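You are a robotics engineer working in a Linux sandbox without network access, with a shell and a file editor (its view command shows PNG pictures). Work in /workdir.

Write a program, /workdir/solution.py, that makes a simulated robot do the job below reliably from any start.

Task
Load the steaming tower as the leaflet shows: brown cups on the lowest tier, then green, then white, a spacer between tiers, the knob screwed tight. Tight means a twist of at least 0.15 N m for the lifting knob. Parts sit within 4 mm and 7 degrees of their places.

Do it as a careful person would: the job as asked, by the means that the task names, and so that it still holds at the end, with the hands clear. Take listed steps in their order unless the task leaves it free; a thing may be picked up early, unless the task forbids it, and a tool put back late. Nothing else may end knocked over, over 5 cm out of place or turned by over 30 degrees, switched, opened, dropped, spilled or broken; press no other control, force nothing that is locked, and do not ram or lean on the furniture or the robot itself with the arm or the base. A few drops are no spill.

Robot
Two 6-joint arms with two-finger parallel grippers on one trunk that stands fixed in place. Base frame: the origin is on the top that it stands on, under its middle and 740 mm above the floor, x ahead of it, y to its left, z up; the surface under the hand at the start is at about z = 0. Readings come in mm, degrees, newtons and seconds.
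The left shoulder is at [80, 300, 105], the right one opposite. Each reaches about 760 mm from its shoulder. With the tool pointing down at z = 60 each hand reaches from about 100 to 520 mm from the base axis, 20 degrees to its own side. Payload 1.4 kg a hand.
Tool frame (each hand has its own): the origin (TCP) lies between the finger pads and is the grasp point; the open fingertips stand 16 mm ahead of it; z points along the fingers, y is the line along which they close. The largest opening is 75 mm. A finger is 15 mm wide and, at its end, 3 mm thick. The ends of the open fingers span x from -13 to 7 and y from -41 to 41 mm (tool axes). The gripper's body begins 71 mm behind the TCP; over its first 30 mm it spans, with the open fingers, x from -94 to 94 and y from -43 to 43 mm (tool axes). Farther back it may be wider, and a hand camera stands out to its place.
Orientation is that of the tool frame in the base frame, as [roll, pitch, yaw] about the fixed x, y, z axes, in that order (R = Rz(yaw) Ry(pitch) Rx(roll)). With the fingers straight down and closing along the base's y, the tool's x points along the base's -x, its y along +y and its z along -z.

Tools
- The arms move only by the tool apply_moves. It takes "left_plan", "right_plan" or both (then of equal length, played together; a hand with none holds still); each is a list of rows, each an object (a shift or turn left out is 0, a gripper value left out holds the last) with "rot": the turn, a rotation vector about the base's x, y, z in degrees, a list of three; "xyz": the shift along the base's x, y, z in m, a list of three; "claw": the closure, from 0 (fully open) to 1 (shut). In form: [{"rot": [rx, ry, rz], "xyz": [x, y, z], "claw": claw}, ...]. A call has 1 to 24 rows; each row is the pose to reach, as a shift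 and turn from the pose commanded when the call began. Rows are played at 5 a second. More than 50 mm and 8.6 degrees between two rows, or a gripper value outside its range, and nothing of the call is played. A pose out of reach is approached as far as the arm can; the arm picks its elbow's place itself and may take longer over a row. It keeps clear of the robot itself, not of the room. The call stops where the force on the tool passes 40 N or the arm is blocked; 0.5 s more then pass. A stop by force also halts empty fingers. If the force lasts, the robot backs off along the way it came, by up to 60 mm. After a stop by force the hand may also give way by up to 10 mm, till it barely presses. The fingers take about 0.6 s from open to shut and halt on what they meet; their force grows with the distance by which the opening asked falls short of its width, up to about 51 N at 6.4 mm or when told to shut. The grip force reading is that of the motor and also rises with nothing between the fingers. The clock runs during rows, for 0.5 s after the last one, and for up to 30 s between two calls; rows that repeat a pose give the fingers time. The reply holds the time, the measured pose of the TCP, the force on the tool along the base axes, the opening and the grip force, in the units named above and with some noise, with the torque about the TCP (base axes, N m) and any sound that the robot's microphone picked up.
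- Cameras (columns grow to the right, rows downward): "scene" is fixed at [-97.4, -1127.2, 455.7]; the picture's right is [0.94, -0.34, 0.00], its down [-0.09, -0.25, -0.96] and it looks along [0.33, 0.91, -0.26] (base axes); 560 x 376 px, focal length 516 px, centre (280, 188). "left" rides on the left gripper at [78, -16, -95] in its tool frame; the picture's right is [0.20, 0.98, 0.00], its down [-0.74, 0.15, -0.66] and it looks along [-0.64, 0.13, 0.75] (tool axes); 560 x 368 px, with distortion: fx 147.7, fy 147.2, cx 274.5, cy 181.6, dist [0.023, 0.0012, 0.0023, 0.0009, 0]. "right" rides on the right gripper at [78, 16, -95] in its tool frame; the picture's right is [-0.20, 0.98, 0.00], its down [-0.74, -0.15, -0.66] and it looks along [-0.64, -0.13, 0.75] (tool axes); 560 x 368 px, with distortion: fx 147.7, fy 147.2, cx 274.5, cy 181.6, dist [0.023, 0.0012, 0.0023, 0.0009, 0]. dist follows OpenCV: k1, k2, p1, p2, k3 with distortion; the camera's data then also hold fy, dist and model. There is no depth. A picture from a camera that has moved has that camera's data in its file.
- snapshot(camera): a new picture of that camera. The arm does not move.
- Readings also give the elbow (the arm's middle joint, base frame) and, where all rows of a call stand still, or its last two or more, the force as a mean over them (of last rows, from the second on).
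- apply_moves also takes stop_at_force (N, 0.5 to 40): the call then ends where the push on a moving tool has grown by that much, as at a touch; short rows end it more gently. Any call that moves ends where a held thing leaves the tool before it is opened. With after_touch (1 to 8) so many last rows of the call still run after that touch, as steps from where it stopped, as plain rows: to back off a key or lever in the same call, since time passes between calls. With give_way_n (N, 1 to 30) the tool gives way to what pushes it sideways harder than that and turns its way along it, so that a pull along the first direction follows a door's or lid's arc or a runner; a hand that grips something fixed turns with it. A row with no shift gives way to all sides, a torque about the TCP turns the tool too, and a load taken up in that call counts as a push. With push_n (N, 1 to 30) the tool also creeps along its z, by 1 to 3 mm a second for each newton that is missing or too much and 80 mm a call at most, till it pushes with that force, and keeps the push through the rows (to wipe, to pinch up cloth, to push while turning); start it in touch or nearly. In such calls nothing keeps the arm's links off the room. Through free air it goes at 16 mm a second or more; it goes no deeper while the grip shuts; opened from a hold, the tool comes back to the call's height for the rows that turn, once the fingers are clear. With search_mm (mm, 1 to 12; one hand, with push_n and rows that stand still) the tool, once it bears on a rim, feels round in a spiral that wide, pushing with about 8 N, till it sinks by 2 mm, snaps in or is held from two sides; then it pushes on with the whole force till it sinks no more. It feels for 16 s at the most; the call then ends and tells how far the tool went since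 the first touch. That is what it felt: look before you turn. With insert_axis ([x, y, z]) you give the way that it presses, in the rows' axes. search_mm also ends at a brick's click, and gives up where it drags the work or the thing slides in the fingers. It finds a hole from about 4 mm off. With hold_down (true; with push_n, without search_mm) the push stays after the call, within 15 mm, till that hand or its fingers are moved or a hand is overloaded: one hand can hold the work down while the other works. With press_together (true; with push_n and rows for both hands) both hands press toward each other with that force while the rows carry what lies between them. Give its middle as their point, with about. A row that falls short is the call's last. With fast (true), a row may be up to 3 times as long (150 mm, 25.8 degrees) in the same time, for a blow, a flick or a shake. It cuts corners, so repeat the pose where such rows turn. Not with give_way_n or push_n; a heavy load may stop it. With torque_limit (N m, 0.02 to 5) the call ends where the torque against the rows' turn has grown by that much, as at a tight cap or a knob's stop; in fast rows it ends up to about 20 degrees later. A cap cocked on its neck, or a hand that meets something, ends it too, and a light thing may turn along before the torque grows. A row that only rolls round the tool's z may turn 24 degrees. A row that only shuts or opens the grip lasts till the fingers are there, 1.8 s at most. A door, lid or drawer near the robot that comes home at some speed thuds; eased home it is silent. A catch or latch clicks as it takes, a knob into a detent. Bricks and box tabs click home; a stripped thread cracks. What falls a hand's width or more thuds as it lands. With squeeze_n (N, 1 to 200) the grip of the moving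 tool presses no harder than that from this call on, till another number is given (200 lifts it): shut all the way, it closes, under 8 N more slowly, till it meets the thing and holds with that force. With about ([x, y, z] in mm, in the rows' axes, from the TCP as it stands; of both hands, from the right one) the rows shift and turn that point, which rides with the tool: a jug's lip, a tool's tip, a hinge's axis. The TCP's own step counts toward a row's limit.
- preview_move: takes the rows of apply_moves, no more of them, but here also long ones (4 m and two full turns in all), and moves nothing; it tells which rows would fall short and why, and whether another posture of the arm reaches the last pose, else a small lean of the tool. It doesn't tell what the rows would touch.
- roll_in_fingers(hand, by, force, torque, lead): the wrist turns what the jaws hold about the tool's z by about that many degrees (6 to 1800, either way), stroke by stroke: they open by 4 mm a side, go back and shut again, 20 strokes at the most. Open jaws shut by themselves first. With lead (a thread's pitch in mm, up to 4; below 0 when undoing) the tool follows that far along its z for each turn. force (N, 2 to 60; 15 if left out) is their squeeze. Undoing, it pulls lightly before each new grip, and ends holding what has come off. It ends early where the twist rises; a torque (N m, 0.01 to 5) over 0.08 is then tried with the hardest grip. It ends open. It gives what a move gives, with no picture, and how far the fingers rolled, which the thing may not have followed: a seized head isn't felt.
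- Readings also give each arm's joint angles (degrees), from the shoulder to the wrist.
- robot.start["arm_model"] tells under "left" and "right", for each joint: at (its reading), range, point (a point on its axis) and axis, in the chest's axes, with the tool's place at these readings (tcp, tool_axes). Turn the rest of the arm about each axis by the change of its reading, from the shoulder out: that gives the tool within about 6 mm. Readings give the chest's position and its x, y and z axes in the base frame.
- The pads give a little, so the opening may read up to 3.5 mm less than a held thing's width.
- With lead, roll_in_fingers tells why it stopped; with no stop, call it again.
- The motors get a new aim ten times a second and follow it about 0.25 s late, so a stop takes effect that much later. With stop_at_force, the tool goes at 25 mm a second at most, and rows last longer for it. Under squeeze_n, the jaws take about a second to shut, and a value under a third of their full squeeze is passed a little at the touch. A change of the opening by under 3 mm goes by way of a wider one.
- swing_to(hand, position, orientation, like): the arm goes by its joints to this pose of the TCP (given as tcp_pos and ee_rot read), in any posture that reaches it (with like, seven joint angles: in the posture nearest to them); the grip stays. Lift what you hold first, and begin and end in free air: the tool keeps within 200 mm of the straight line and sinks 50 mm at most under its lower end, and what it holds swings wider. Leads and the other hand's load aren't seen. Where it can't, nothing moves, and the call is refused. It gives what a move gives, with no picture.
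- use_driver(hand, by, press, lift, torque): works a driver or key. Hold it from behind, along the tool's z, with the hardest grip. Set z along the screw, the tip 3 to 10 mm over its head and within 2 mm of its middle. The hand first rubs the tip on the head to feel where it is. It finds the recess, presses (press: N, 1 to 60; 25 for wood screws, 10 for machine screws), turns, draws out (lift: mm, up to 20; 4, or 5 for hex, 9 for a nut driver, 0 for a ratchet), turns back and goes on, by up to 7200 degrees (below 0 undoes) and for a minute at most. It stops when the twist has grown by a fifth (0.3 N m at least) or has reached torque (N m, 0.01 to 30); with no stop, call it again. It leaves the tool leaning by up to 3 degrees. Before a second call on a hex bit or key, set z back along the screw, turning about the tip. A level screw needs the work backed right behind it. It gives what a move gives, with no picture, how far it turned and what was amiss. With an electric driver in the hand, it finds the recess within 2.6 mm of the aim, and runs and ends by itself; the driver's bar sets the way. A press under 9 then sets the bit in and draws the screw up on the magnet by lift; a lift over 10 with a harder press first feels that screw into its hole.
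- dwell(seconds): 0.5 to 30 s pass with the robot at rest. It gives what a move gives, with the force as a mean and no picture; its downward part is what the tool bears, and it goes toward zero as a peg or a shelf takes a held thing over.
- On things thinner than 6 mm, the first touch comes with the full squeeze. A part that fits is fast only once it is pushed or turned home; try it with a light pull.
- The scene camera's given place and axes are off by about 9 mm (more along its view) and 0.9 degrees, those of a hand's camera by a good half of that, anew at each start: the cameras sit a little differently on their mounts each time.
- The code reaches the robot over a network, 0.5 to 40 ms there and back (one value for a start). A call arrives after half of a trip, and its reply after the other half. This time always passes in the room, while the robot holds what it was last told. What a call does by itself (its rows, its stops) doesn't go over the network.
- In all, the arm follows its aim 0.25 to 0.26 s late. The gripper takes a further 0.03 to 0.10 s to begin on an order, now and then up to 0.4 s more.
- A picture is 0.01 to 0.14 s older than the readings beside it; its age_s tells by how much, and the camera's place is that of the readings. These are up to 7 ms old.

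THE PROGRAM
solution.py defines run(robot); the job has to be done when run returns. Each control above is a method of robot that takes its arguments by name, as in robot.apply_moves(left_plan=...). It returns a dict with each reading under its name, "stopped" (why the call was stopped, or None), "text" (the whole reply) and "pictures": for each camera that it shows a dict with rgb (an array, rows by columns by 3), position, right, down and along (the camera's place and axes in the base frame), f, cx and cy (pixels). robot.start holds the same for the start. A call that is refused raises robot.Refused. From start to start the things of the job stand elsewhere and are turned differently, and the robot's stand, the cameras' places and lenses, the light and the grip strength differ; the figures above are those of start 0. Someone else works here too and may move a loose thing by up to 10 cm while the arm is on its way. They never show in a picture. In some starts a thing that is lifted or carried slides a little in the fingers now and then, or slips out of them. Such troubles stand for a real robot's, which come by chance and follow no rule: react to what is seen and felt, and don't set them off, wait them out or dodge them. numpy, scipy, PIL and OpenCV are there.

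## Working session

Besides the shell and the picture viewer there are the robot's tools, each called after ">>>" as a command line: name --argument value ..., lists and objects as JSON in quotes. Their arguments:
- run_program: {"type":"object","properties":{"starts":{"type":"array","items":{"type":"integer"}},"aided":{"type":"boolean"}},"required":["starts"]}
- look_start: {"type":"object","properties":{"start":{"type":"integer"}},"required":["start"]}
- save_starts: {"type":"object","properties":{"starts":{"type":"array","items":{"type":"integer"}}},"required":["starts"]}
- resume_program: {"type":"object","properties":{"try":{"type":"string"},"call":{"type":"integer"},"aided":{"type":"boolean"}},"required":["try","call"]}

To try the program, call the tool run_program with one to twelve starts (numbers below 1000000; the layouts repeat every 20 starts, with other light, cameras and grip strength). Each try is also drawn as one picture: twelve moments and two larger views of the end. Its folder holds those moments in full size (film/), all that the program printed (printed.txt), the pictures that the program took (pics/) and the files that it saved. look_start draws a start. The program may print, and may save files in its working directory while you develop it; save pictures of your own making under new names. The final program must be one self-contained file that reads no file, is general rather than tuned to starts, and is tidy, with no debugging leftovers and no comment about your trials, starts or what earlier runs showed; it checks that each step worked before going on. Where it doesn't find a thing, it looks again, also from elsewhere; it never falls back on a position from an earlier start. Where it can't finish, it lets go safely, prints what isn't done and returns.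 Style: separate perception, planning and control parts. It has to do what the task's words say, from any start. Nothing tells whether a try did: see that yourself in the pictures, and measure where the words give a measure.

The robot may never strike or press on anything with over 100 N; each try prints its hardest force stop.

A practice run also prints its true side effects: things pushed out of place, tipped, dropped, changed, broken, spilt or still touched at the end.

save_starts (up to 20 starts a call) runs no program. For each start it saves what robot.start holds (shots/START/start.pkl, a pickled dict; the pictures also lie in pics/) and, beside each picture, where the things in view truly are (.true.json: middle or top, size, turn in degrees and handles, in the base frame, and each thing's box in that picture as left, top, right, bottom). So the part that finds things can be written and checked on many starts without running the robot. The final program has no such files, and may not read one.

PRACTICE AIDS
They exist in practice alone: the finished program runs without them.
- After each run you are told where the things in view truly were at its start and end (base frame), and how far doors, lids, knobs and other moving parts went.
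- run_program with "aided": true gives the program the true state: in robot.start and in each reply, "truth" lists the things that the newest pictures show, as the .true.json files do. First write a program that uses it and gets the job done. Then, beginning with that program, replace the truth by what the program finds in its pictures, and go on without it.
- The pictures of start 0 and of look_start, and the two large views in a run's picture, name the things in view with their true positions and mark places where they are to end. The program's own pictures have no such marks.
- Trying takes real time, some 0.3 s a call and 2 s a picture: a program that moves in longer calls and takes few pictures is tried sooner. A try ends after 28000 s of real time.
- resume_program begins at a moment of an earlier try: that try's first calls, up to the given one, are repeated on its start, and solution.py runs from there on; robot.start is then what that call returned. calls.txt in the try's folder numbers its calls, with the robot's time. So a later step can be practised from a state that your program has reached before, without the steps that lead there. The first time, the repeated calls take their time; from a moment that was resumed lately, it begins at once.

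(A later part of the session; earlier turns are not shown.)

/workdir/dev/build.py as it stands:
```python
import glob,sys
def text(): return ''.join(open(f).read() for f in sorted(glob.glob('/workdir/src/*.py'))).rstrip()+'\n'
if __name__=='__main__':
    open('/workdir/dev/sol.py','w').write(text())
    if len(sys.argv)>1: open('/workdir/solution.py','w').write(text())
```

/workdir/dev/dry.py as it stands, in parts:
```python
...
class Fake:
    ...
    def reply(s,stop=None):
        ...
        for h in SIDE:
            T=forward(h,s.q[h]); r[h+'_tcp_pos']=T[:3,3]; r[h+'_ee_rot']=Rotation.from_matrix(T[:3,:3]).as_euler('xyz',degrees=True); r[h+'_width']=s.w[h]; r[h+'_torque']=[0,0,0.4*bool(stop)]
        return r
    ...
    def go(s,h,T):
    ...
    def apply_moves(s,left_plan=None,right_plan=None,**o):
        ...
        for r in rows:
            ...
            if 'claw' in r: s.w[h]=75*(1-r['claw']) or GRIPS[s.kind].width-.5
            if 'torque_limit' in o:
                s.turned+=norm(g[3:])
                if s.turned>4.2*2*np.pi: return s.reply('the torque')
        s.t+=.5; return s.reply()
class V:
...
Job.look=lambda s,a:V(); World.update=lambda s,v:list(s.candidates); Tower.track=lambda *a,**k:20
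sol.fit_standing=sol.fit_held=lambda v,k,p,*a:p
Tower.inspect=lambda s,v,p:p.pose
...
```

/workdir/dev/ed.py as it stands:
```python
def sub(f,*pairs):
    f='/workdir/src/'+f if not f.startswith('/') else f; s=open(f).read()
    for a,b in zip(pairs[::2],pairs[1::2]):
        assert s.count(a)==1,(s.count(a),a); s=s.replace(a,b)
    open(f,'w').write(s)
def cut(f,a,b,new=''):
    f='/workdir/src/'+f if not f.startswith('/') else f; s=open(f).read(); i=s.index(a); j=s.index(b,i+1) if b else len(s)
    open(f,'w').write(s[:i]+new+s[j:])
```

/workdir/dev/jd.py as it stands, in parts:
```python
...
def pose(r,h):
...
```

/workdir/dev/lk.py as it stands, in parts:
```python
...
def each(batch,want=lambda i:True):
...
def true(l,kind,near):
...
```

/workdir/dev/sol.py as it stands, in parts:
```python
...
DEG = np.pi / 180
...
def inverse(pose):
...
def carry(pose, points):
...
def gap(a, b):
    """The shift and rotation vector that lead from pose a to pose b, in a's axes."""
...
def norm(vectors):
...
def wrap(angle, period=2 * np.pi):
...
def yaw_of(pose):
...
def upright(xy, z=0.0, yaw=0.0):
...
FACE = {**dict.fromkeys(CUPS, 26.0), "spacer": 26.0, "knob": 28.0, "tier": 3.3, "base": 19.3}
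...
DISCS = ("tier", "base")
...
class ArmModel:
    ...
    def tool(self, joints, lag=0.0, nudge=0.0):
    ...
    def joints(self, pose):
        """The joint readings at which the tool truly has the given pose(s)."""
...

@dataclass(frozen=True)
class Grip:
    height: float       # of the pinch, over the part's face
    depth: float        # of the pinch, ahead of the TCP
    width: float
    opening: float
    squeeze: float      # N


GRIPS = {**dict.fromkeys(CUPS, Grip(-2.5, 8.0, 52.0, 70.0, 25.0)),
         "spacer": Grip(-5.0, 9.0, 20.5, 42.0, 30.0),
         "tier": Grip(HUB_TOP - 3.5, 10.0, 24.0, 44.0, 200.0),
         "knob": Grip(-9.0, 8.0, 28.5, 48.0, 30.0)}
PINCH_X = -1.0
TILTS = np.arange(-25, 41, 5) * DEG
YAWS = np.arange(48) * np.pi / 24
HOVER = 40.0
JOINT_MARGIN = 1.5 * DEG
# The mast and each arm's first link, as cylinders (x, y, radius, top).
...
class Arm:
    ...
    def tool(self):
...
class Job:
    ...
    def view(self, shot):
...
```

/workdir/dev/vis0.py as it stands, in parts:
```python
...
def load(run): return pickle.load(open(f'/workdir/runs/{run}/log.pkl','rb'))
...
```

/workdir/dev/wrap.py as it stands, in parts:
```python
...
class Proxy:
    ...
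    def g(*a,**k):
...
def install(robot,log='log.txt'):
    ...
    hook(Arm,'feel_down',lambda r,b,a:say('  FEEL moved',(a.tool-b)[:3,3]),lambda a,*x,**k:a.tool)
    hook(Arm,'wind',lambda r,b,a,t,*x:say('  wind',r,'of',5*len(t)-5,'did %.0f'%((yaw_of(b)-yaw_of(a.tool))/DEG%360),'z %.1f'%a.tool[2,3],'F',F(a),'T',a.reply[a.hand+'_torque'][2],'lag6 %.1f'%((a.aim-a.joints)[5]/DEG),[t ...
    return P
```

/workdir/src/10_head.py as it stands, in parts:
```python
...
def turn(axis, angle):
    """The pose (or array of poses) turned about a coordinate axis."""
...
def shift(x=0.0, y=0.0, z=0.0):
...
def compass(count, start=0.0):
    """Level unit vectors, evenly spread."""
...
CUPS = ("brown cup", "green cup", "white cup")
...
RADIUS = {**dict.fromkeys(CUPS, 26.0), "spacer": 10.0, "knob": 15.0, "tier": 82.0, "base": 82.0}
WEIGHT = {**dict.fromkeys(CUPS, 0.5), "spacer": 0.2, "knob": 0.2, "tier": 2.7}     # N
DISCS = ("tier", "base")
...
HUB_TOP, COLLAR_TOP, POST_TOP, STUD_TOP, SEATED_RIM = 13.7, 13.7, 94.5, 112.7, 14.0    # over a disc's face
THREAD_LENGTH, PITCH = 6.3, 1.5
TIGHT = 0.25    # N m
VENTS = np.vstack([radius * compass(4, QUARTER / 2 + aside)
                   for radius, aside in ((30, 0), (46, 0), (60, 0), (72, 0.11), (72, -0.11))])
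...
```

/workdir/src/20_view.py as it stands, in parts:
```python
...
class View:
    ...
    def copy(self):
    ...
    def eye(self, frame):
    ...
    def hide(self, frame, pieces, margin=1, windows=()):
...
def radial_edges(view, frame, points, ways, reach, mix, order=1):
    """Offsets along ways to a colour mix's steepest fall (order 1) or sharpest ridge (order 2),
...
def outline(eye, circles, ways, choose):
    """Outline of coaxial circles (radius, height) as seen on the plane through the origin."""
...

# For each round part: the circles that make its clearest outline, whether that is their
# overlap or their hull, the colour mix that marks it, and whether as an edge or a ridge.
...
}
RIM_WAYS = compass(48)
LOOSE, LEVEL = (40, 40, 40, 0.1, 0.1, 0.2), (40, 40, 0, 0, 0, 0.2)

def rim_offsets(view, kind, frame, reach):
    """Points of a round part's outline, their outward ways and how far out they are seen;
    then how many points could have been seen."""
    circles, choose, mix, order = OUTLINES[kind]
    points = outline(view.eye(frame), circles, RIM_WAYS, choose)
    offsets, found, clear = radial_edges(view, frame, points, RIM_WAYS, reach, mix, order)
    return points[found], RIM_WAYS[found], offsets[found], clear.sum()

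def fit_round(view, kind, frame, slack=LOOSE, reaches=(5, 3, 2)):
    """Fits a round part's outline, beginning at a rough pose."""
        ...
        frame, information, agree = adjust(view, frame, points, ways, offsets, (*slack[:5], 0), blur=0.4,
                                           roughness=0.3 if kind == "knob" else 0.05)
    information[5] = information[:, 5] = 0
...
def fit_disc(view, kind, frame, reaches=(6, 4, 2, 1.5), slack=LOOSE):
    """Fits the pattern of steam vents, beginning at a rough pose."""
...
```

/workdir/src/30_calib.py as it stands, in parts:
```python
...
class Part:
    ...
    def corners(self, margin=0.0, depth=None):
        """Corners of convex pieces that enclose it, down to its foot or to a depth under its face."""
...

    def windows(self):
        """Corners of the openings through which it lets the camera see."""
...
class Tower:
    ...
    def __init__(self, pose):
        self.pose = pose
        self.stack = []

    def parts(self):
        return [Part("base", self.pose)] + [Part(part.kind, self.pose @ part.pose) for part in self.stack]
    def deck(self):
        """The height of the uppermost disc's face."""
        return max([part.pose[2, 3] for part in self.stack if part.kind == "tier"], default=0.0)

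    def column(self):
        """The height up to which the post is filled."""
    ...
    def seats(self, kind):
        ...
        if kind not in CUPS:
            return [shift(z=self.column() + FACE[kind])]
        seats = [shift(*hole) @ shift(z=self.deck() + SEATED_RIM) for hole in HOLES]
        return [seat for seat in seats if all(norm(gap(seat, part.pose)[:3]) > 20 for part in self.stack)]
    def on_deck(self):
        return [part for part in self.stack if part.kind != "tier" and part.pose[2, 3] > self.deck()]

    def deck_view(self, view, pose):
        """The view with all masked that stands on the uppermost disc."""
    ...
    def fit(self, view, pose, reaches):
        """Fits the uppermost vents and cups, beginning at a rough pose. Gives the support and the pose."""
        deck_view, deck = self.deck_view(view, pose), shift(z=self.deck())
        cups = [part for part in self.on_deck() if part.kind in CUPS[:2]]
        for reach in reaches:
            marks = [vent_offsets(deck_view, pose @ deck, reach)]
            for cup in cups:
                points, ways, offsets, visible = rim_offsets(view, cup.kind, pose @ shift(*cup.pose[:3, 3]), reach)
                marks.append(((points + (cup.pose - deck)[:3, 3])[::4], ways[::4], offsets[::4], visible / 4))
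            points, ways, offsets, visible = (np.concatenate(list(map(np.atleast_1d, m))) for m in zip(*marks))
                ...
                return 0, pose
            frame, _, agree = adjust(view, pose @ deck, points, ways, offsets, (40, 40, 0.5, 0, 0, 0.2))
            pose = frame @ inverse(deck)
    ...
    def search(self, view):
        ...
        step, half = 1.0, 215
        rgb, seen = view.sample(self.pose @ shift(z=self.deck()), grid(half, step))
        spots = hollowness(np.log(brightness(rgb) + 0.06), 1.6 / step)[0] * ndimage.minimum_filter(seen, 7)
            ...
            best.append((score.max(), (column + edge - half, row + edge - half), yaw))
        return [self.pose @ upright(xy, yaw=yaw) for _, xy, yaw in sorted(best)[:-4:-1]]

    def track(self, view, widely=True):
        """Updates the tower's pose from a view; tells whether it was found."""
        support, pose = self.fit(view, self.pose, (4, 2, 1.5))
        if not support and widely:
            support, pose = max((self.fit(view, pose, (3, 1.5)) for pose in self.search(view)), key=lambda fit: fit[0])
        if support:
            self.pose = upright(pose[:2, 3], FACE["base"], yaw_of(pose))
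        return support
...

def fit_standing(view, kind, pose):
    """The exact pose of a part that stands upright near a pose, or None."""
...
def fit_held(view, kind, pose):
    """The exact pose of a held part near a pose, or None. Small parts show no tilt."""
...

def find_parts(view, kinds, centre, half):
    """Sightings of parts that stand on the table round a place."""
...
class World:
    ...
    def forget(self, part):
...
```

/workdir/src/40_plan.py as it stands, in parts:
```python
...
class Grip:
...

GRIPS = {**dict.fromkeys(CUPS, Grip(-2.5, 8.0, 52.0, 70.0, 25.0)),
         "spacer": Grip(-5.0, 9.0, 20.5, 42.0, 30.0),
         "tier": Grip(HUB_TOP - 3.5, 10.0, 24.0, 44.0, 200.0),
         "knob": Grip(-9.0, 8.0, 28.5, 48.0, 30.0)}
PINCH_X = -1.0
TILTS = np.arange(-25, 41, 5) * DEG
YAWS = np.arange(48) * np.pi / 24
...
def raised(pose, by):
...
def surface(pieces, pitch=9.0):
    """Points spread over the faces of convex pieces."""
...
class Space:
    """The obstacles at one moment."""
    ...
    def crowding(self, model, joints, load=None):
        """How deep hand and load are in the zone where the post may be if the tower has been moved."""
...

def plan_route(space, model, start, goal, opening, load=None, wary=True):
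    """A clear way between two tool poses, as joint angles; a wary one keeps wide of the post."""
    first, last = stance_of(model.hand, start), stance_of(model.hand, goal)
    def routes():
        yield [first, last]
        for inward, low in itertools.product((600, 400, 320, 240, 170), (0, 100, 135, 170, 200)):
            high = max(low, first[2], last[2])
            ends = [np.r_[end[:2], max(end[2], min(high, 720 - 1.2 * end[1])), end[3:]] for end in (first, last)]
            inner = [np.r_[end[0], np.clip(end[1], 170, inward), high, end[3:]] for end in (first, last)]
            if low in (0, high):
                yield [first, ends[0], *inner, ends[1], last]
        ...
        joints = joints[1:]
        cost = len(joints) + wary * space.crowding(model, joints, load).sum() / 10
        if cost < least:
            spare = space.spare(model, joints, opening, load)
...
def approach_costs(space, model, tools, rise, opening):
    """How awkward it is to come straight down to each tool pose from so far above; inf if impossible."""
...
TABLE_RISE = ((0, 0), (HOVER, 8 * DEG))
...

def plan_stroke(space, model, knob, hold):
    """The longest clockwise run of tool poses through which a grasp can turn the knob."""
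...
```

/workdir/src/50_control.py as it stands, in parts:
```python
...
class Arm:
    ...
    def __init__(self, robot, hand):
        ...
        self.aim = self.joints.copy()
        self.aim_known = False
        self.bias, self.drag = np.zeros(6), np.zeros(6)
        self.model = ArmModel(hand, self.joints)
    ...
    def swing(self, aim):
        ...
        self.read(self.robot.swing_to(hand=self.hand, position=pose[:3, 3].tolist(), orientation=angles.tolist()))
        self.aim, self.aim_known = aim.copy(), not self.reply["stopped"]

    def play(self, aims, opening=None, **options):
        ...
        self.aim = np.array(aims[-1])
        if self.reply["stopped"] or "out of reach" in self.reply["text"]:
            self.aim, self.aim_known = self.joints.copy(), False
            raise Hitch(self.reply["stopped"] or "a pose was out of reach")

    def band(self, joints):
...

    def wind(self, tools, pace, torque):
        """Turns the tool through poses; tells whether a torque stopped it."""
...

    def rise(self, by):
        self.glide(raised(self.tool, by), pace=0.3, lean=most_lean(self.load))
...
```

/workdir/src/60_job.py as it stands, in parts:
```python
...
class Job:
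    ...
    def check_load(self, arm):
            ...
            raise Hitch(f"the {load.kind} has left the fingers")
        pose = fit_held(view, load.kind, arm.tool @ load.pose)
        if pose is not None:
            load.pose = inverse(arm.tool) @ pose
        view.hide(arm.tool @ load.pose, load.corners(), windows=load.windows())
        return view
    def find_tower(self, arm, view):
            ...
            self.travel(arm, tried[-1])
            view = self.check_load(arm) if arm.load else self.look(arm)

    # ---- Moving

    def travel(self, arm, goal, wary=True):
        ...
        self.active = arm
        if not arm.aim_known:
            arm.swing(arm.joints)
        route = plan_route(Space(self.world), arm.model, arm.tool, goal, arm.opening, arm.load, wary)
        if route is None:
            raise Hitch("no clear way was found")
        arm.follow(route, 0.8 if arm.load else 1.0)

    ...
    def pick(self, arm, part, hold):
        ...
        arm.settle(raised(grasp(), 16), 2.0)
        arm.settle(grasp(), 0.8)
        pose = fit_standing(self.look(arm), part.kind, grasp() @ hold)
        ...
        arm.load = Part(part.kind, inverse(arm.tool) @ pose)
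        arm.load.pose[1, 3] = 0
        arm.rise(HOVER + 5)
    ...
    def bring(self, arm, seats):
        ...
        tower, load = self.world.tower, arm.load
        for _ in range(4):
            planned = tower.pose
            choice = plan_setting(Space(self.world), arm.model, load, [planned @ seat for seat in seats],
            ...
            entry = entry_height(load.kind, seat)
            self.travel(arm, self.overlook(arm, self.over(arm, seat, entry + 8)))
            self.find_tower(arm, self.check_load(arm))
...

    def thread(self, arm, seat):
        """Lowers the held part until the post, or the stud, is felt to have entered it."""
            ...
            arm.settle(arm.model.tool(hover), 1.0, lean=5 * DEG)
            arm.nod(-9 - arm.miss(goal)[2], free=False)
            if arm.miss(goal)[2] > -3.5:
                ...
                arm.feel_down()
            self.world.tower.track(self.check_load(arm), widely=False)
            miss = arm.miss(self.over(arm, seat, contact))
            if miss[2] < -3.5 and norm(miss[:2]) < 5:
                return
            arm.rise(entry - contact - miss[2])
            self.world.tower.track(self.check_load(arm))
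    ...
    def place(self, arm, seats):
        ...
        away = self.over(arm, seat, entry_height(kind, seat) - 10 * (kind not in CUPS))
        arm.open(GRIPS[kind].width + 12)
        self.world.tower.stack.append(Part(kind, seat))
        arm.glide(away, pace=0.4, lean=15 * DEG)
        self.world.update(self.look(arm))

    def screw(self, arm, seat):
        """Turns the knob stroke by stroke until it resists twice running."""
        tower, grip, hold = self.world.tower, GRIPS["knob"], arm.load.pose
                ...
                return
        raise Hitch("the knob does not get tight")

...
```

```bash
cd /workdir/dev; python - <<'E'
from ed import *
cut('20_view.py','# For each round part','RIM_WAYS =','''@dataclass(frozen=True)
class Outline:
    """The clearest outline of a round part."""
    circles: tuple
    choose: callable        # argmin for the circles' overlap, argmax for their hull
    mix: tuple              # of the colours that marks it
    order: int = 1          # 1 for an edge, 2 for a ridge
    roughness: float = 0.05


OUTLINES = {
    "brown cup": Outline(((24.1, -0.3), (23.0, -2.1)), np.argmin, (0, 0.5, 0.5)),
    "green cup": Outline(((24.0, -0.4), (22.85, -2.3)), np.argmin, (1, 0.5, -0.8)),
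    "white cup": Outline(((12.55, -1.7),), np.argmax, (1, 0, -1), roughness=0.9),
    "spacer": Outline(((9.2, -0.5),), np.argmax, (1, 0, 0), order=2),
    "knob": Outline(((10.2, 0), (14.7, -4), (14, -14), (10.2, -28)), np.argmax, (0, -1, 0), roughness=0.3),
}
''')
sub('20_view.py','''    circles, choose, mix, order = OUTLINES[kind]
    points = outline(view.eye(frame), circles, RIM_WAYS, choose)
    offsets, found, clear = radial_edges(view, frame, points, RIM_WAYS, reach, mix, order)
''','''    mark = OUTLINES[kind]
    points = outline(view.eye(frame), mark.circles, RIM_WAYS, mark.choose)
    offsets, found, clear = radial_edges(view, frame, points, RIM_WAYS, reach + 2 * mark.roughness, mark.mix, mark.order)
''','roughness=0.3 if kind == "knob" else 0.05','roughness=OUTLINES[kind].roughness')
sub('30_calib.py','''        for reach in reaches:
            marks''','''        sway = 0.04 * (self.deck() > 0 and 0 < len(self.on_deck()) < 4)      # a tier tips under a one-sided load
        for reach in reaches:
            marks''','(40, 40, 0.5, 0, 0, 0.2)','(40, 40, 0.5, sway, sway, 0.2)','self.fit(view, self.pose, (4, 2, 1.5))','self.fit(view, self.pose, (5, 4, 2, 1.5))',
'self.fit(view, pose, (3, 1.5))','self.fit(view, pose, (3, 3, 1.5))',
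'upright(pose[:2, 3], FACE["base"], yaw_of(pose))','upright(carry(pose, np.array([0, 0, self.deck()])), FACE["base"], yaw_of(pose))')
E
python build.py; cat > t13.py <<'E'
from lk import *
R={};H={};T=[]
for l in each('013',lambda i:i['run']!=104 and (i['tag'].endswith(('pick','check_load','place')))):
    j=l['job']; a=j.active; v=j.view(l['shot'])
    if l['tag'].endswith('pick'):
        p=min(j.world.candidates,key=lambda p:norm((p.pose-a.tool)[:2,3])); k=p.kind
        f=fit_disc(v,k,p.pose) if k in DISCS else fit_round(v,k,p.pose,(5,5,2,0,0,0),(3,2))
        d=(inverse(a.tool)@(f.pose-p.pose))[:3,3] if f else np.full(3,99.)
        R.setdefault(k,[]).append(np.r_[d,f.share if f else 0]); hold=inverse(a.tool)@f.pose; hold[1,3]=0; continue
    if a.load:
        k=a.load.kind; p=a.tool@hold
        f=fit_disc(v,k,p) if k in DISCS else fit_round(v,k,p,(.2,.2,5,0,0,0),(4,2))
        d=gap(p,f.pose)[:3] if f else np.full(3,99.); H.setdefault(k,[]).append(np.r_[d,f.share if f else 0])
        if f and f.share>.5 and abs(d[2])>2.2: print(l['run'],l['n'],k[:5],d[2].round(1),round(f.share,1),end='; ')
        v.hide(p,a.load.corners(),windows=a.load.windows())
    if l['tag'].endswith(('bring/check_load','place')):
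        t=j.world.tower; s=t.track(v); b=true(l,'base',t.pose[:3,3])
        if b: T.append([s,*(t.pose[:2,3]-b['centre'][:2]),wrap(yaw_of(t.pose)/DEG-b['yaw'],90),len(t.stack),l['tag'].endswith('place')])
print()
for D in R,H:
  for k,r in D.items(): print(k,len(r),np.percentile(r,[2,50,98],axis=0).T.ravel())
T=np.array(T)
for n in range(17):
    m=T[T[:,4]==n]; ok=m[m[:,0]>0]; print(n,'lost %d/%d'%(len(m)-len(ok),len(m)),'err',np.percentile(norm(ok[:,1:3]),[50,100]),abs(ok[:,3]).max().round(1),end='; ')
E
python t13.py
```

```text
100 99 brown -2.8 0.8; 100 101 brown -2.8 0.8; 100 106 brown -2.9 0.8; 102 111 brown 3.6 0.7; 102 113 brown 3.6 0.7; 102 115 brown 3.5 0.7; 102 118 brown 3.5 0.7; 102 374 white -2.9 1.0; 102 376 white -2.9 1.0; 102 378 white -2.8 1.0; 102 381 white -2.8 1.0; 102 384 white -2.7 1.0; 103 109 brown 3.0 0.8; 106 91 brown 2.8 0.7; 106 93 brown 2.8 0.8; 106 95 brown 2.8 0.8; 106 98 brown 2.8 0.8; 106 299 green -6.8 0.8; 106 302 green -6.7 0.8; 106 308 green -6.8 0.8; 106 310 green -7.0 0.9; 106 312 green -7.0 0.9; 107 133 brown 2.4 0.7; 107 136 brown 2.4 0.7; 108 246 green -3.4 0.5; 108 293 green 5.6 0.8; 108 299 green 5.6 0.6; 108 317 green 4.2 0.6; 108 320 green 4.2 0.7; 109 239 green -2.2 0.8; 109 241 green -2.3 0.8; 109 245 green -2.5 0.7; 110 70 brown -3.6 0.8; 110 73 brown -3.5 0.8; 110 75 brown -3.6 0.8; 110 79 brown -3.6 0.8; 110 94 brown -2.3 0.8; 110 96 brown -2.3 0.8; 110 99 brown -2.3 0.8; 110 102 brown -2.3 0.8; 110 196 tier -3.1 0.6; 110 198 tier -3.1 0.6; 110 286 green 2.5 0.7; 110 289 green 2.9 0.5; 110 292 green 2.8 0.5; 110 295 green 2.6 0.5; 110 361 white 3.1 1.0; 110 363 white 3.0 1.0; 110 365 white 2.9 1.0; 110 370 white 3.0 1.0; 110 452 white 2.4 1.0; 110 455 white 2.3 1.0; 110 457 white 2.5 1.0; 110 461 white 2.4 1.0; 
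brown cup 45 [ 0.22  1.33  2.42 -0.96  0.2   1.31 -3.23 -1.9  -0.46  1.    1.    1.  ]
spacer 18 [-6.84 -1.    2.42 -3.04 -0.53  0.77 -3.72  0.63  6.66  0.59  0.92  1.  ]
tier 19 [-1.61 -0.03  1.12 -1.46 -0.06  0.95 -1.23  0.21  0.9   0.5   0.55  0.63]
green cup 44 [-0.34  1.05  3.54 -0.97  0.11  1.79 -6.36 -1.47  0.69  0.84  1.    1.  ]
white cup 38 [-2.74  0.4   2.12 -1.19 -0.04  1.04 -0.66 -0.09  0.66  1.    1.    1.  ]
knob 8 [ 0.67  1.42  2.66 -0.91  0.02  0.41 -3.53 -2.3  -1.34  0.92  0.97  1.  ]
brown cup 174 [-0.43  0.04  0.62 -0.4   0.12  0.86 -3.24  0.03  3.25  0.58  0.75  0.79]
spacer 85 [-0.2   0.31 99.   -0.36  0.41 99.   -1.9   5.62 99.    0.    0.29  0.53]
tier 89 [-0.64 -0.09  0.31 -0.28 -0.08  0.61 -3.12  0.23  0.99  0.45  0.6   0.75]
green cup 161 [-0.52  0.06  0.72 -0.4   0.02  0.41 -6.78  0.06  3.92  0.52  0.73  0.81]
white cup 162 [-0.13  0.04  0.23 -0.17  0.07  0.24 -2.78  0.15  2.83  1.    1.    1.  ]
knob 32 [-0.36 -0.04  0.44 -0.41  0.02  0.4  -1.21 -0.1   1.2   0.36  0.58  0.7 ]
0 lost 0/22 err [1.18 5.49] 0.6; 1 lost 0/33 err [1.12 5.36] 0.7; 2 lost 0/33 err [1.26 5.2 ] 1.0; 3 lost 0/29 err [1.68 6.03] 1.1; 4 lost 0/27 err [1.76 7.14] 1.0; 5 lost 0/27 err [1.42 6.72] 1.5; 6 lost 0/27 err [0.97 6.46] 1.5; 7 lost 0/29 err [1.02 5.92] 2.1; 8 lost 0/25 err [1.21 5.83] 3.4; 9 lost 0/24 err [1.53 6.57] 4.2; 10 lost 0/24 err [2.07 6.82] 5.6; 11 lost 8/24 err [3.09 7.24] 5.3; 12 lost 0/26 err [0.94 6.4 ] 4.0; 13 lost 0/25 err [1.5 5.6] 3.5; 14 lost 1/24 err [1.14 5.81] 2.7; 15 lost 1/24 err [1.75 5.45] 4.9; 16 lost 0/24 err [1.25 5.7 ] 4.8; 
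```

```bash
cd /workdir/dev; python - <<'E'
from ed import *
# ---- tower: deck as a frame, yaw of the post
sub('30_calib.py','''        self.pose = pose
        self.stack = []
''','''        self.pose = pose
        self.stack = []
        self.play = 0.0     # the post's turn against the pose, which follows the uppermost disc
''',
'''        """The height of the uppermost disc's face."""
        return max([part.pose[2, 3] for part in self.stack if part.kind == "tier"], default=0.0)''',
'''        """The pose of the uppermost disc."""
        return [np.eye(4), *(part.pose for part in self.stack if part.kind == "tier")][-1]''',
'return [shift(z=self.column() + FACE[kind])]','return [shift(z=self.column() + FACE[kind]) @ turn(Z, self.play)]',
'[shift(*hole) @ shift(z=self.deck() + SEATED_RIM) for','[self.deck() @ upright(hole, SEATED_RIM) for',
'part.pose[2, 3] > self.deck()]','part.pose[2, 3] > self.deck()[2, 3]]',
'self.deck_view(view, pose), shift(z=self.deck())','self.deck_view(view, pose), self.deck()',
'(self.deck() > 0 and','(deck[2, 3] > 0 and',
'''                points, ways, offsets, visible = rim_offsets(view, cup.kind, pose @ shift(*cup.pose[:3, 3]), reach)
                marks.append(((points + (cup.pose - deck)[:3, 3])[::4],''','''                place = (inverse(deck) @ cup.pose)[:3, 3]
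                points, ways, offsets, visible = rim_offsets(view, cup.kind, pose @ deck @ shift(*place), reach)
                marks.append(((points + place)[::4],''',
'self.pose @ shift(z=self.deck()), grid','self.pose @ self.deck(), grid',
'[self.pose @ upright(xy, yaw=yaw) for _, xy, yaw in sorted(best)[:-4:-1]]','[self.pose @ self.deck() @ upright(xy, yaw=yaw) @ inverse(self.deck())\n                for _, xy, yaw in sorted(best)[:-4:-1]]',
'''            self.pose = upright(carry(pose, np.array([0, 0, self.deck()])), FACE["base"], yaw_of(pose))''',
'''            slack = TIER_PLAY * (self.deck()[2, 3] > 0)
            self.play = np.clip(self.play - wrap(yaw_of(pose) - yaw_of(self.pose)), -slack, slack)
            self.pose = upright((pose @ self.deck())[:2, 3], FACE["base"], yaw_of(pose))''')
cut('30_calib.py','def fit_standing','def find_parts','''def refit(view, kind, pose, slack):
    """The exact pose of a part near a pose; that pose itself if the part cannot be made out."""
    fit = fit_disc(view, kind, pose) if kind in DISCS else fit_round(view, kind, pose, slack, (4, 2))
    return fit.pose if fit and fit.share > (0.35 if kind in DISCS else 0.55) else pose


''')
sub('20_view.py','LOOSE, LEVEL = (40, 40, 40, 0.1, 0.1, 0.2), (40, 40, 0, 0, 0, 0.2)','LOOSE, LEVEL, SLIDING = (40, 40, 40, 0.1, 0.1, 0.2), (40, 40, 0, 0, 0, 0.2), (0.2, 0.2, 5, 0, 0, 0)')
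sub('10_head.py','TIGHT = 0.25    # N m\n','TIGHT = 0.2     # N m beyond what it takes to turn the loose knob\nTIER_PLAY = 5 * DEG\n')
# ---- planning
sub('40_plan.py','''        yield [first, last]
''','''        yield [first, last]
        for share in (0, 0.3, 0.6) if load else ():
            via = np.r_[first[:2] + share * (last - first)[:2], min(first[2], last[2]), last[3:]]
            yield [first, via, last]
            yield [first, via, np.r_[via[:2], last[2:]], last]
''','''        cost = len(joints) + wary * space.crowding(model, joints, load).sum() / 10
''','''        cost = np.maximum(model.tool(joints)[:, 2, 3] * bool(load) / 80, 1) ** 2
        cost = cost.sum() + wary * space.crowding(model, joints, load).sum() / 10
''','a wary one keeps wide of the post."""','a load is carried low, and a wary\n    way keeps wide of the post."""',
'''def plan_stroke(''','''def plan_righting(space, model, part, spots):
    """How to stand a fallen part on one of some spots, as nearly upright as the hand can tilt.

    Gives the cost, and the tool poses for taking it and for letting go."""
    grip = LOW_GRIPS[part.kind]
    turns = turn(Z, YAWS)[:, None] @ turn(Y, np.arange(120, 241, 5) * DEG) @ shift(-PINCH_X, 0, -grip.depth)
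    turns = turns.reshape(-1, 4, 4)
    tools = shift(*carry(part.pose, np.array([0, 0, grip.height]))) @ turns
    up = part.pose[:3, 2] @ tools[:, :3, :3]
    taking = (approach_costs(space, model, tools, TABLE_RISE, grip.opening)
              + 200 * abs(up[:, 1]) + 100 * np.arccos(np.clip(-up[:, 2], -1, 1)))
    grasp = tools[taking.argmin()]
    poses = turns @ inverse(grasp) @ part.pose
    heights = 2 - (np.vstack(part.shell()) @ poses[:, 2, :3].T + poses[:, 2, 3]).min(0)
    best = (np.inf, grasp, None)
    for spot in spots:
        tools = shift(*spot[:2, 3]) @ turns
        tools[:, 2, 3] += heights
        leaving = (approach_costs(space, model, tools, TABLE_RISE, grip.opening)
                   + 100 * np.arccos(np.clip(poses[:, 2, 2], -1, 1)))
        best = min(best, (taking.min() + leaving.min(), grasp, tools[leaving.argmin()]), key=lambda way: way[0])
    return best


def plan_stroke(''','''PINCH_X = -1.0''','''LOW_GRIPS = {**dict.fromkeys(CUPS, Grip(-7.0, 12.0, 52.0, 70.0, 14.0)),     # for parts that have fallen over
             "spacer": Grip(-13.0, 10.0, 20.5, 42.0, 20.0),
             "tier": GRIPS["tier"],
             "knob": Grip(-9.0, 11.0, 28.5, 48.0, 20.0)}
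PINCH_X = -1.0''','Grip(-2.5, 8.0, 52.0, 70.0, 25.0)','Grip(-2.5, 8.0, 52.0, 70.0, 14.0)')
sub('10_head.py','WEIGHT = ','''PROFILE = {**dict.fromkeys(CUPS, ((26, 0), (26, -10), (16, -26))), "spacer": ((10.2, 0), (10.2, -26)),    # (radius, height)
           "knob": ((10.2, 0), (14.7, -4), (14, -14), (10.2, -28)), "tier": ((82, 0), (82, -3.3))}
WEIGHT = ''')
sub('20_view.py','Outline(((10.2, 0), (14.7, -4), (14, -14), (10.2, -28)),','Outline(PROFILE["knob"],')
sub('30_calib.py','''    def windows(self):''','''    def shell(self):
        """Rings of points on its surface."""
        return [radius * compass(24) + [0, 0, z] for radius, z in PROFILE[self.kind]]

    def windows(self):''')
# ---- control
sub('50_control.py','''        if self.reply["stopped"] or "out of reach" in self.reply["text"]:
            self.aim, self.aim_known = self.joints.copy(), False
            raise Hitch(self.reply["stopped"] or "a pose was out of reach")
''','''        stopped = self.reply["stopped"]
        if stopped or "out of reach" in self.reply["text"]:
            self.swing(self.joints + self.band(self.joints)[0])
        if stopped:
            raise Hitch(stopped)
''','''        self.aim_known = False
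''','','''        self.aim, self.aim_known = aim.copy(), not self.reply["stopped"]''','''        self.aim = np.array(self.joints if self.reply["stopped"] else aim)''')
cut('50_control.py','    def wind(','    def rise(','''    def wind(self, tools, twists):
        """Turns the tool through poses, a little at a time, adding the twist that each step takes to
        a list. Ends, and tells so, when that has grown to a tight screw's and stays there."""
        path = reach(self.model, tools, 3 * DEG)

        def is_tight(stretch):
            self.follow(stretch, free=False)
            twists.append((self.reply[f"{self.hand}_torque"][2] + (self.STIFFNESS * (self.aim - self.joints))[5]) / 2)
            return twists[-1] > np.median(twists) + TIGHT

        return any(is_tight(path[k:k + 3]) and is_tight(path[k + 3:k + 4]) for k in range(1, len(path) - 3, 3))

''')
sub('60_job.py','''        if not arm.aim_known:
            arm.swing(arm.joints)
        route''','''        route''','''        if not arm.aim_known:
            arm.swing(arm.joints)
''','','''wary=True):
        """Takes the hand through free air, after parking the other arm."""''','''wary=True, short=0.0):
        """Takes the hand through free air, to a goal or some way short of it, after parking the other arm."""''',
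'''        arm.follow(route, 0.8''','''        far = np.flatnonzero(norm(arm.model.tool(route)[:, :2, 3] - goal[:2, 3]) >= short)
        arm.follow(route[:far.max(initial=0) + 1], 0.8''',
'''        pose = fit_held(view, load.kind, arm.tool @ load.pose)
        if pose is not None:
            load.pose = inverse(arm.tool) @ pose
''','''        load.pose = inverse(arm.tool) @ refit(view, load.kind, arm.tool @ load.pose, SLIDING)
''')
cut('60_job.py','''        arm.settle(grasp(), 0.8)''','''        arm.load.pose[1, 3] = 0''','''        arm.settle(grasp(), 1.0, tries=2)
        part.pose = refit(self.look(arm), part.kind, part.pose, LEVEL)
        arm.settle(grasp(), 1.5, tries=2)
        arm.close(grip.squeeze)
        if abs(arm.opening - grip.width + 1) > 4.5:
            raise Hitch(f"the fingers missed the {part.kind}")
        self.world.forget(part)
        arm.load = Part(part.kind, inverse(arm.tool) @ refit(self.look(arm), part.kind, grasp() @ hold, LEVEL))
''')
cut('60_job.py','''            self.travel(arm, self.overlook(arm, self.over(arm, seat, entry + 8)))''','''    def thread(''','''            self.travel(arm, self.over(arm, seat, entry + 8), wary=False, short=RADIUS[load.kind] + 65)
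            if not tower.track(self.check_load(arm)):
                self.travel(arm, self.overlook(arm, self.over(arm, seat, entry + 8)))
                self.find_tower(arm, self.check_load(arm))
            if norm(((tower.pose - planned) @ seat)[:3, 3]) < 8:
                self.travel(arm, self.over(arm, seat, entry + 8), wary=False)
                tower.track(self.check_load(arm), widely=False)
                return seat
        raise Hitch("the tower keeps moving")

''')
cut('60_job.py','''            arm.nod(-9 - arm''','''            arm.rise(entry - contact''','''            arm.nod(-sink - 5 - arm.miss(goal)[2], free=False)
            if arm.miss(goal)[2] > -sink:
                arm.nod(-8, free=False)
            if arm.miss(goal)[2] > -sink:
                arm.feel_down()
            self.check_load(arm)
            miss = arm.miss(self.over(arm, seat, contact))
            if miss[2] < -sink and norm(miss[:2]) < 7:
                return
''')
sub('60_job.py','''        for _ in range(4):
            goal = self.over''','''        sink = 3.5 if arm.load.kind == "knob" else 6.0
        for _ in range(4):
            goal = self.over''','''            self.world.tower.track(self.check_load(arm), widely=False)
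            miss = arm.miss(self.over(arm, seat, lowest))
            if norm(miss[:2]) < 3 and miss[2] < 3 and norm(miss[3:5]) < 3 * DEG:
''','''            self.check_load(arm)
            miss = arm.miss(self.over(arm, seat, lowest))
            if max(norm(miss[:2]), miss[2]) < (3 if kind in CUPS else 8):
''','''        arm.open(GRIPS[kind].width + 12)
        self.world.tower.stack.append(Part(kind, seat))
''','''        self.world.tower.stack.append(Part(kind, seat))
        arm.open(GRIPS[kind].width + 12)
''')
cut('60_job.py','''        """Turns the knob stroke''','''        raise Hitch("the knob does not get''','''        """Turns the knob, stroke by stroke, until it is tight."""
        tower, grip, hold = self.world.tower, GRIPS["knob"], arm.load.pose
        space, twists = Space(self.world), [0.15]
        for stroke in range(60):
            knob = raised(tower.pose @ seat, max(THREAD_LENGTH - PITCH * len(twists) / 24, 2))
            if stroke == 1:
                hold = plan_twisting_grasp(space, arm.model, knob)
            tools = plan_stroke(space, arm.model, knob, hold)
            here = norm(gap(arm.tool, tools)[:, 3:]).argmin()
            if stroke:
                arm.follow(reach(arm.model, tools[here::-1], 3 * DEG))
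                arm.settle(tools[0], 1.2)
                arm.close(grip.squeeze)
                if abs(arm.opening - grip.width) > 3:
                    raise Hitch("the knob is not on the stud")
            tight = arm.wind(raised(tools[0 if stroke else here:], -5), twists)
            arm.open(grip.opening)
            tower.track(self.look(arm))
            if tight:
                tower.stack.append(Part("knob", seat))
                arm.rise(25)
                tower.track(self.look(arm))
                return
''')
sub('10_head.py','6.3, 1.5','6.3, 1.0')
sub('/workdir/dev/wrap.py',"'lag6 %.1f'%((a.aim-a.joints)[5]/DEG),","'lag6 %.1f'%((a.aim-a.joints)[5]/DEG),(np.array(x[0][-15:])*100).astype(int),")
sub('/workdir/dev/dry.py',"sol.fit_standing=sol.fit_held=","sol.refit=","[0,0,0.4*bool(stop)]","[0,0,0.8*(s.turned>6.5*2*np.pi)]",
"""            if 'torque_limit' in o:
                s.turned+=norm(g[3:])
                if s.turned>4.2*2*np.pi: return s.reply('the torque')
""","""            if s.kind=='knob' and s.w[h]<30: s.turned+=norm(g[3:])
""")
E
python build.py; (timeout 560 python dry.py 0 5 > /tmp/d0.txt 2>&1 &) ; timeout 560 python dry.py 5 10; sleep 15; cat /tmp/d0.txt
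```

```text
006_start28 4 sim 110 knob 0 calls 57 cpu 12
006_start31 4 sim 106 knob 0 calls 56 cpu 13
006_start34 4 sim 114 knob 0 calls 57 cpu 10
006_start36 4 sim 89 knob 0 calls 51 cpu 10
006_start38 4 sim 87 knob 0 calls 50 cpu 9
Traceback (most recent call last):
  File "/workdir/dev/dry.py", line 40, in add2
    def add2(job,kind): R.kind=kind; R.t0=R.t; return add(job,kind)
                                                      ~~~^^^^^^^^^^
  File "/workdir/dev/sol.py", line 1828, in add
    move = Planner(self.world, self.models, kind, failed).choose()
  File "/workdir/dev/sol.py", line 1252, in choose
    parts, seats = self.world.loose(self.kind), self.world.tower.seats(self.kind)
                                                ~~~~~~~~~~~~~~~~~~~~~~^^^^^^^^^^^
  File "/workdir/dev/sol.py", line 779, in seats
    return [shift(z=self.column() + FACE[kind]) @ turn(Z, self.play)]
                                                          ^^^^^^^^^
AttributeError: 'Tower' object has no attribute 'play'
006_start20 4 sim 96 knob 0 calls 54 cpu 11
Traceback (most recent call last):
  File "/workdir/dev/dry.py", line 40, in add2
    def add2(job,kind): R.kind=kind; R.t0=R.t; return add(job,kind)
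                                                      ~~~^^^^^^^^^^
  File "/workdir/dev/sol.py", line 1828, in add
    move = Planner(self.world, self.models, kind, failed).choose()
  File "/workdir/dev/sol.py", line 1252, in choose
    parts, seats = self.world.loose(self.kind), self.world.tower.seats(self.kind)
                                                ~~~~~~~~~~~~~~~~~~~~~~^^^^^^^^^^^
  File "/workdir/dev/sol.py", line 779, in seats
    return [shift(z=self.column() + FACE[kind]) @ turn(Z, self.play)]
                                                          ^^^^^^^^^
AttributeError: 'Tower' object has no attribute 'play'
006_start22 4 sim 96 knob 0 calls 52 cpu 10
Traceback (most recent call last):
  File "/workdir/dev/dry.py", line 40, in add2
    def add2(job,kind): R.kind=kind; R.t0=R.t; return add(job,kind)
                                                      ~~~^^^^^^^^^^
  File "/workdir/dev/sol.py", line 1828, in add
    move = Planner(self.world, self.models, kind, failed).choose()
  File "/workdir/dev/sol.py", line 1252, in choose
    parts, seats = self.world.loose(self.kind), self.world.tower.seats(self.kind)
                                                ~~~~~~~~~~~~~~~~~~~~~~^^^^^^^^^^^
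  File "/workdir/dev/sol.py", line 779, in seats
    return [shift(z=self.column() + FACE[kind]) @ turn(Z, self.play)]
                                                          ^^^^^^^^^
AttributeError: 'Tower' object has no attribute 'play'
006_start24 4 sim 90 knob 0 calls 51 cpu 10
Traceback (most recent call last):
  File "/workdir/dev/dry.py", line 40, in add2
    def add2(job,kind): R.kind=kind; R.t0=R.t; return add(job,kind)
                                                      ~~~^^^^^^^^^^
  File "/workdir/dev/sol.py", line 1828, in add
    move = Planner(self.world, self.models, kind, failed).choose()
  File "/workdir/dev/sol.py", line 1252, in choose
    parts, seats = self.world.loose(self.kind), self.world.tower.seats(self.kind)
                                                ~~~~~~~~~~~~~~~~~~~~~~^^^^^^^^^^^
  File "/workdir/dev/sol.py", line 779, in seats
    return [shift(z=self.column() + FACE[kind]) @ turn(Z, self.play)]
                                                          ^^^^^^^^^
AttributeError: 'Tower' object has no attribute 'play'
006_start26 4 sim 108 knob 0 calls 55 cpu 10
Traceback (most recent call last):
  File "/workdir/dev/dry.py", line 40, in add2
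    def add2(job,kind): R.kind=kind; R.t0=R.t; return add(job,kind)
                                                      ~~~^^^^^^^^^^
  File "/workdir/dev/sol.py", line 1828, in add
    move = Planner(self.world, self.models, kind, failed).choose()
  File "/workdir/dev/sol.py", line 1252, in choose
    parts, seats = self.world.loose(self.kind), self.world.tower.seats(self.kind)
                                                ~~~~~~~~~~~~~~~~~~~~~~^^^^^^^^^^^
  File "/workdir/dev/sol.py", line 779, in seats
    return [shift(z=self.column() + FACE[kind]) @ turn(Z, self.play)]
                                                          ^^^^^^^^^
AttributeError: 'Tower' object has no attribute 'play'
006_start27 4 sim 89 knob 0 calls 51 cpu 8
Traceback (most recent call last):
  File "/workdir/dev/dry.py", line 40, in add2
    def add2(job,kind): R.kind=kind; R.t0=R.t; return add(job,kind)
                                                      ~~~^^^^^^^^^^
  File "/workdir/dev/sol.py", line 1828, in add
    move = Planner(self.world, self.models, kind, failed).choose()
  File "/workdir/dev/sol.py", line 1252, in choose
    parts, seats = self.world.loose(self.kind), self.world.tower.seats(self.kind)
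                                                ~~~~~~~~~~~~~~~~~~~~~~^^^^^^^^^^^
  File "/workdir/dev/sol.py", line 779, in seats
    return [shift(z=self.column() + FACE[kind]) @ turn(Z, self.play)]
                                                          ^^^^^^^^^
AttributeError: 'Tower' object has no attribute 'play'
Traceback (most recent call last):
  File "/workdir/dev/dry.py", line 40, in add2
    def add2(job,kind): R.kind=kind; R.t0=R.t; return add(job,kind)
                                                      ~~~^^^^^^^^^^
  File "/workdir/dev/sol.py", line 1828, in add
    move = Planner(self.world, self.models, kind, failed).choose()
  File "/workdir/dev/sol.py", line 1252, in choose
    parts, seats = self.world.loose(self.kind), self.world.tower.seats(self.kind)
                                                ~~~~~~~~~~~~~~~~~~~~~~^^^^^^^^^^^
  File "/workdir/dev/sol.py", line 779, in seats
    return [shift(z=self.column() + FACE[kind]) @ turn(Z, self.play)]
                                                          ^^^^^^^^^
AttributeError: 'Tower' object has no attribute 'play'
Traceback (most recent call last):
  File "/workdir/dev/dry.py", line 40, in add2
    def add2(job,kind): R.kind=kind; R.t0=R.t; return add(job,kind)
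                                                      ~~~^^^^^^^^^^
  File "/workdir/dev/sol.py", line 1828, in add
    move = Planner(self.world, self.models, kind, failed).choose()
  File "/workdir/dev/sol.py", line 1252, in choose
    parts, seats = self.world.loose(self.kind), self.world.tower.seats(self.kind)
                                                ~~~~~~~~~~~~~~~~~~~~~~^^^^^^^^^^^
  File "/workdir/dev/sol.py", line 779, in seats
    return [shift(z=self.column() + FACE[kind]) @ turn(Z, self.play)]
                                                          ^^^^^^^^^
AttributeError: 'Tower' object has no attribute 'play'
Traceback (most recent call last):
  File "/workdir/dev/dry.py", line 40, in add2
    def add2(job,kind): R.kind=kind; R.t0=R.t; return add(job,kind)
                                                      ~~~^^^^^^^^^^
  File "/workdir/dev/sol.py", line 1828, in add
    move = Planner(self.world, self.models, kind, failed).choose()
  File "/workdir/dev/sol.py", line 1252, in choose
    parts, seats = self.world.loose(self.kind), self.world.tower.seats(self.kind)
                                                ~~~~~~~~~~~~~~~~~~~~~~^^^^^^^^^^^
  File "/workdir/dev/sol.py", line 779, in seats
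    return [shift(z=self.column() + FACE[kind]) @ turn(Z, self.play)]
                                                          ^^^^^^^^^
AttributeError: 'Tower' object has no attribute 'play'
Traceback (most recent call last):
  File "/workdir/dev/dry.py", line 40, in add2
    def add2(job,kind): R.kind=kind; R.t0=R.t; return add(job,kind)
                                                      ~~~^^^^^^^^^^
  File "/workdir/dev/sol.py", line 1828, in add
    move = Planner(self.world, self.models, kind, failed).choose()
  File "/workdir/dev/sol.py", line 1252, in choose
    parts, seats = self.world.loose(self.kind), self.world.tower.seats(self.kind)
                                                ~~~~~~~~~~~~~~~~~~~~~~^^^^^^^^^^^
  File "/workdir/dev/sol.py", line 779, in seats
    return [shift(z=self.column() + FACE[kind]) @ turn(Z, self.play)]
                                                          ^^^^^^^^^
AttributeError: 'Tower' object has no attribute 'play'
```

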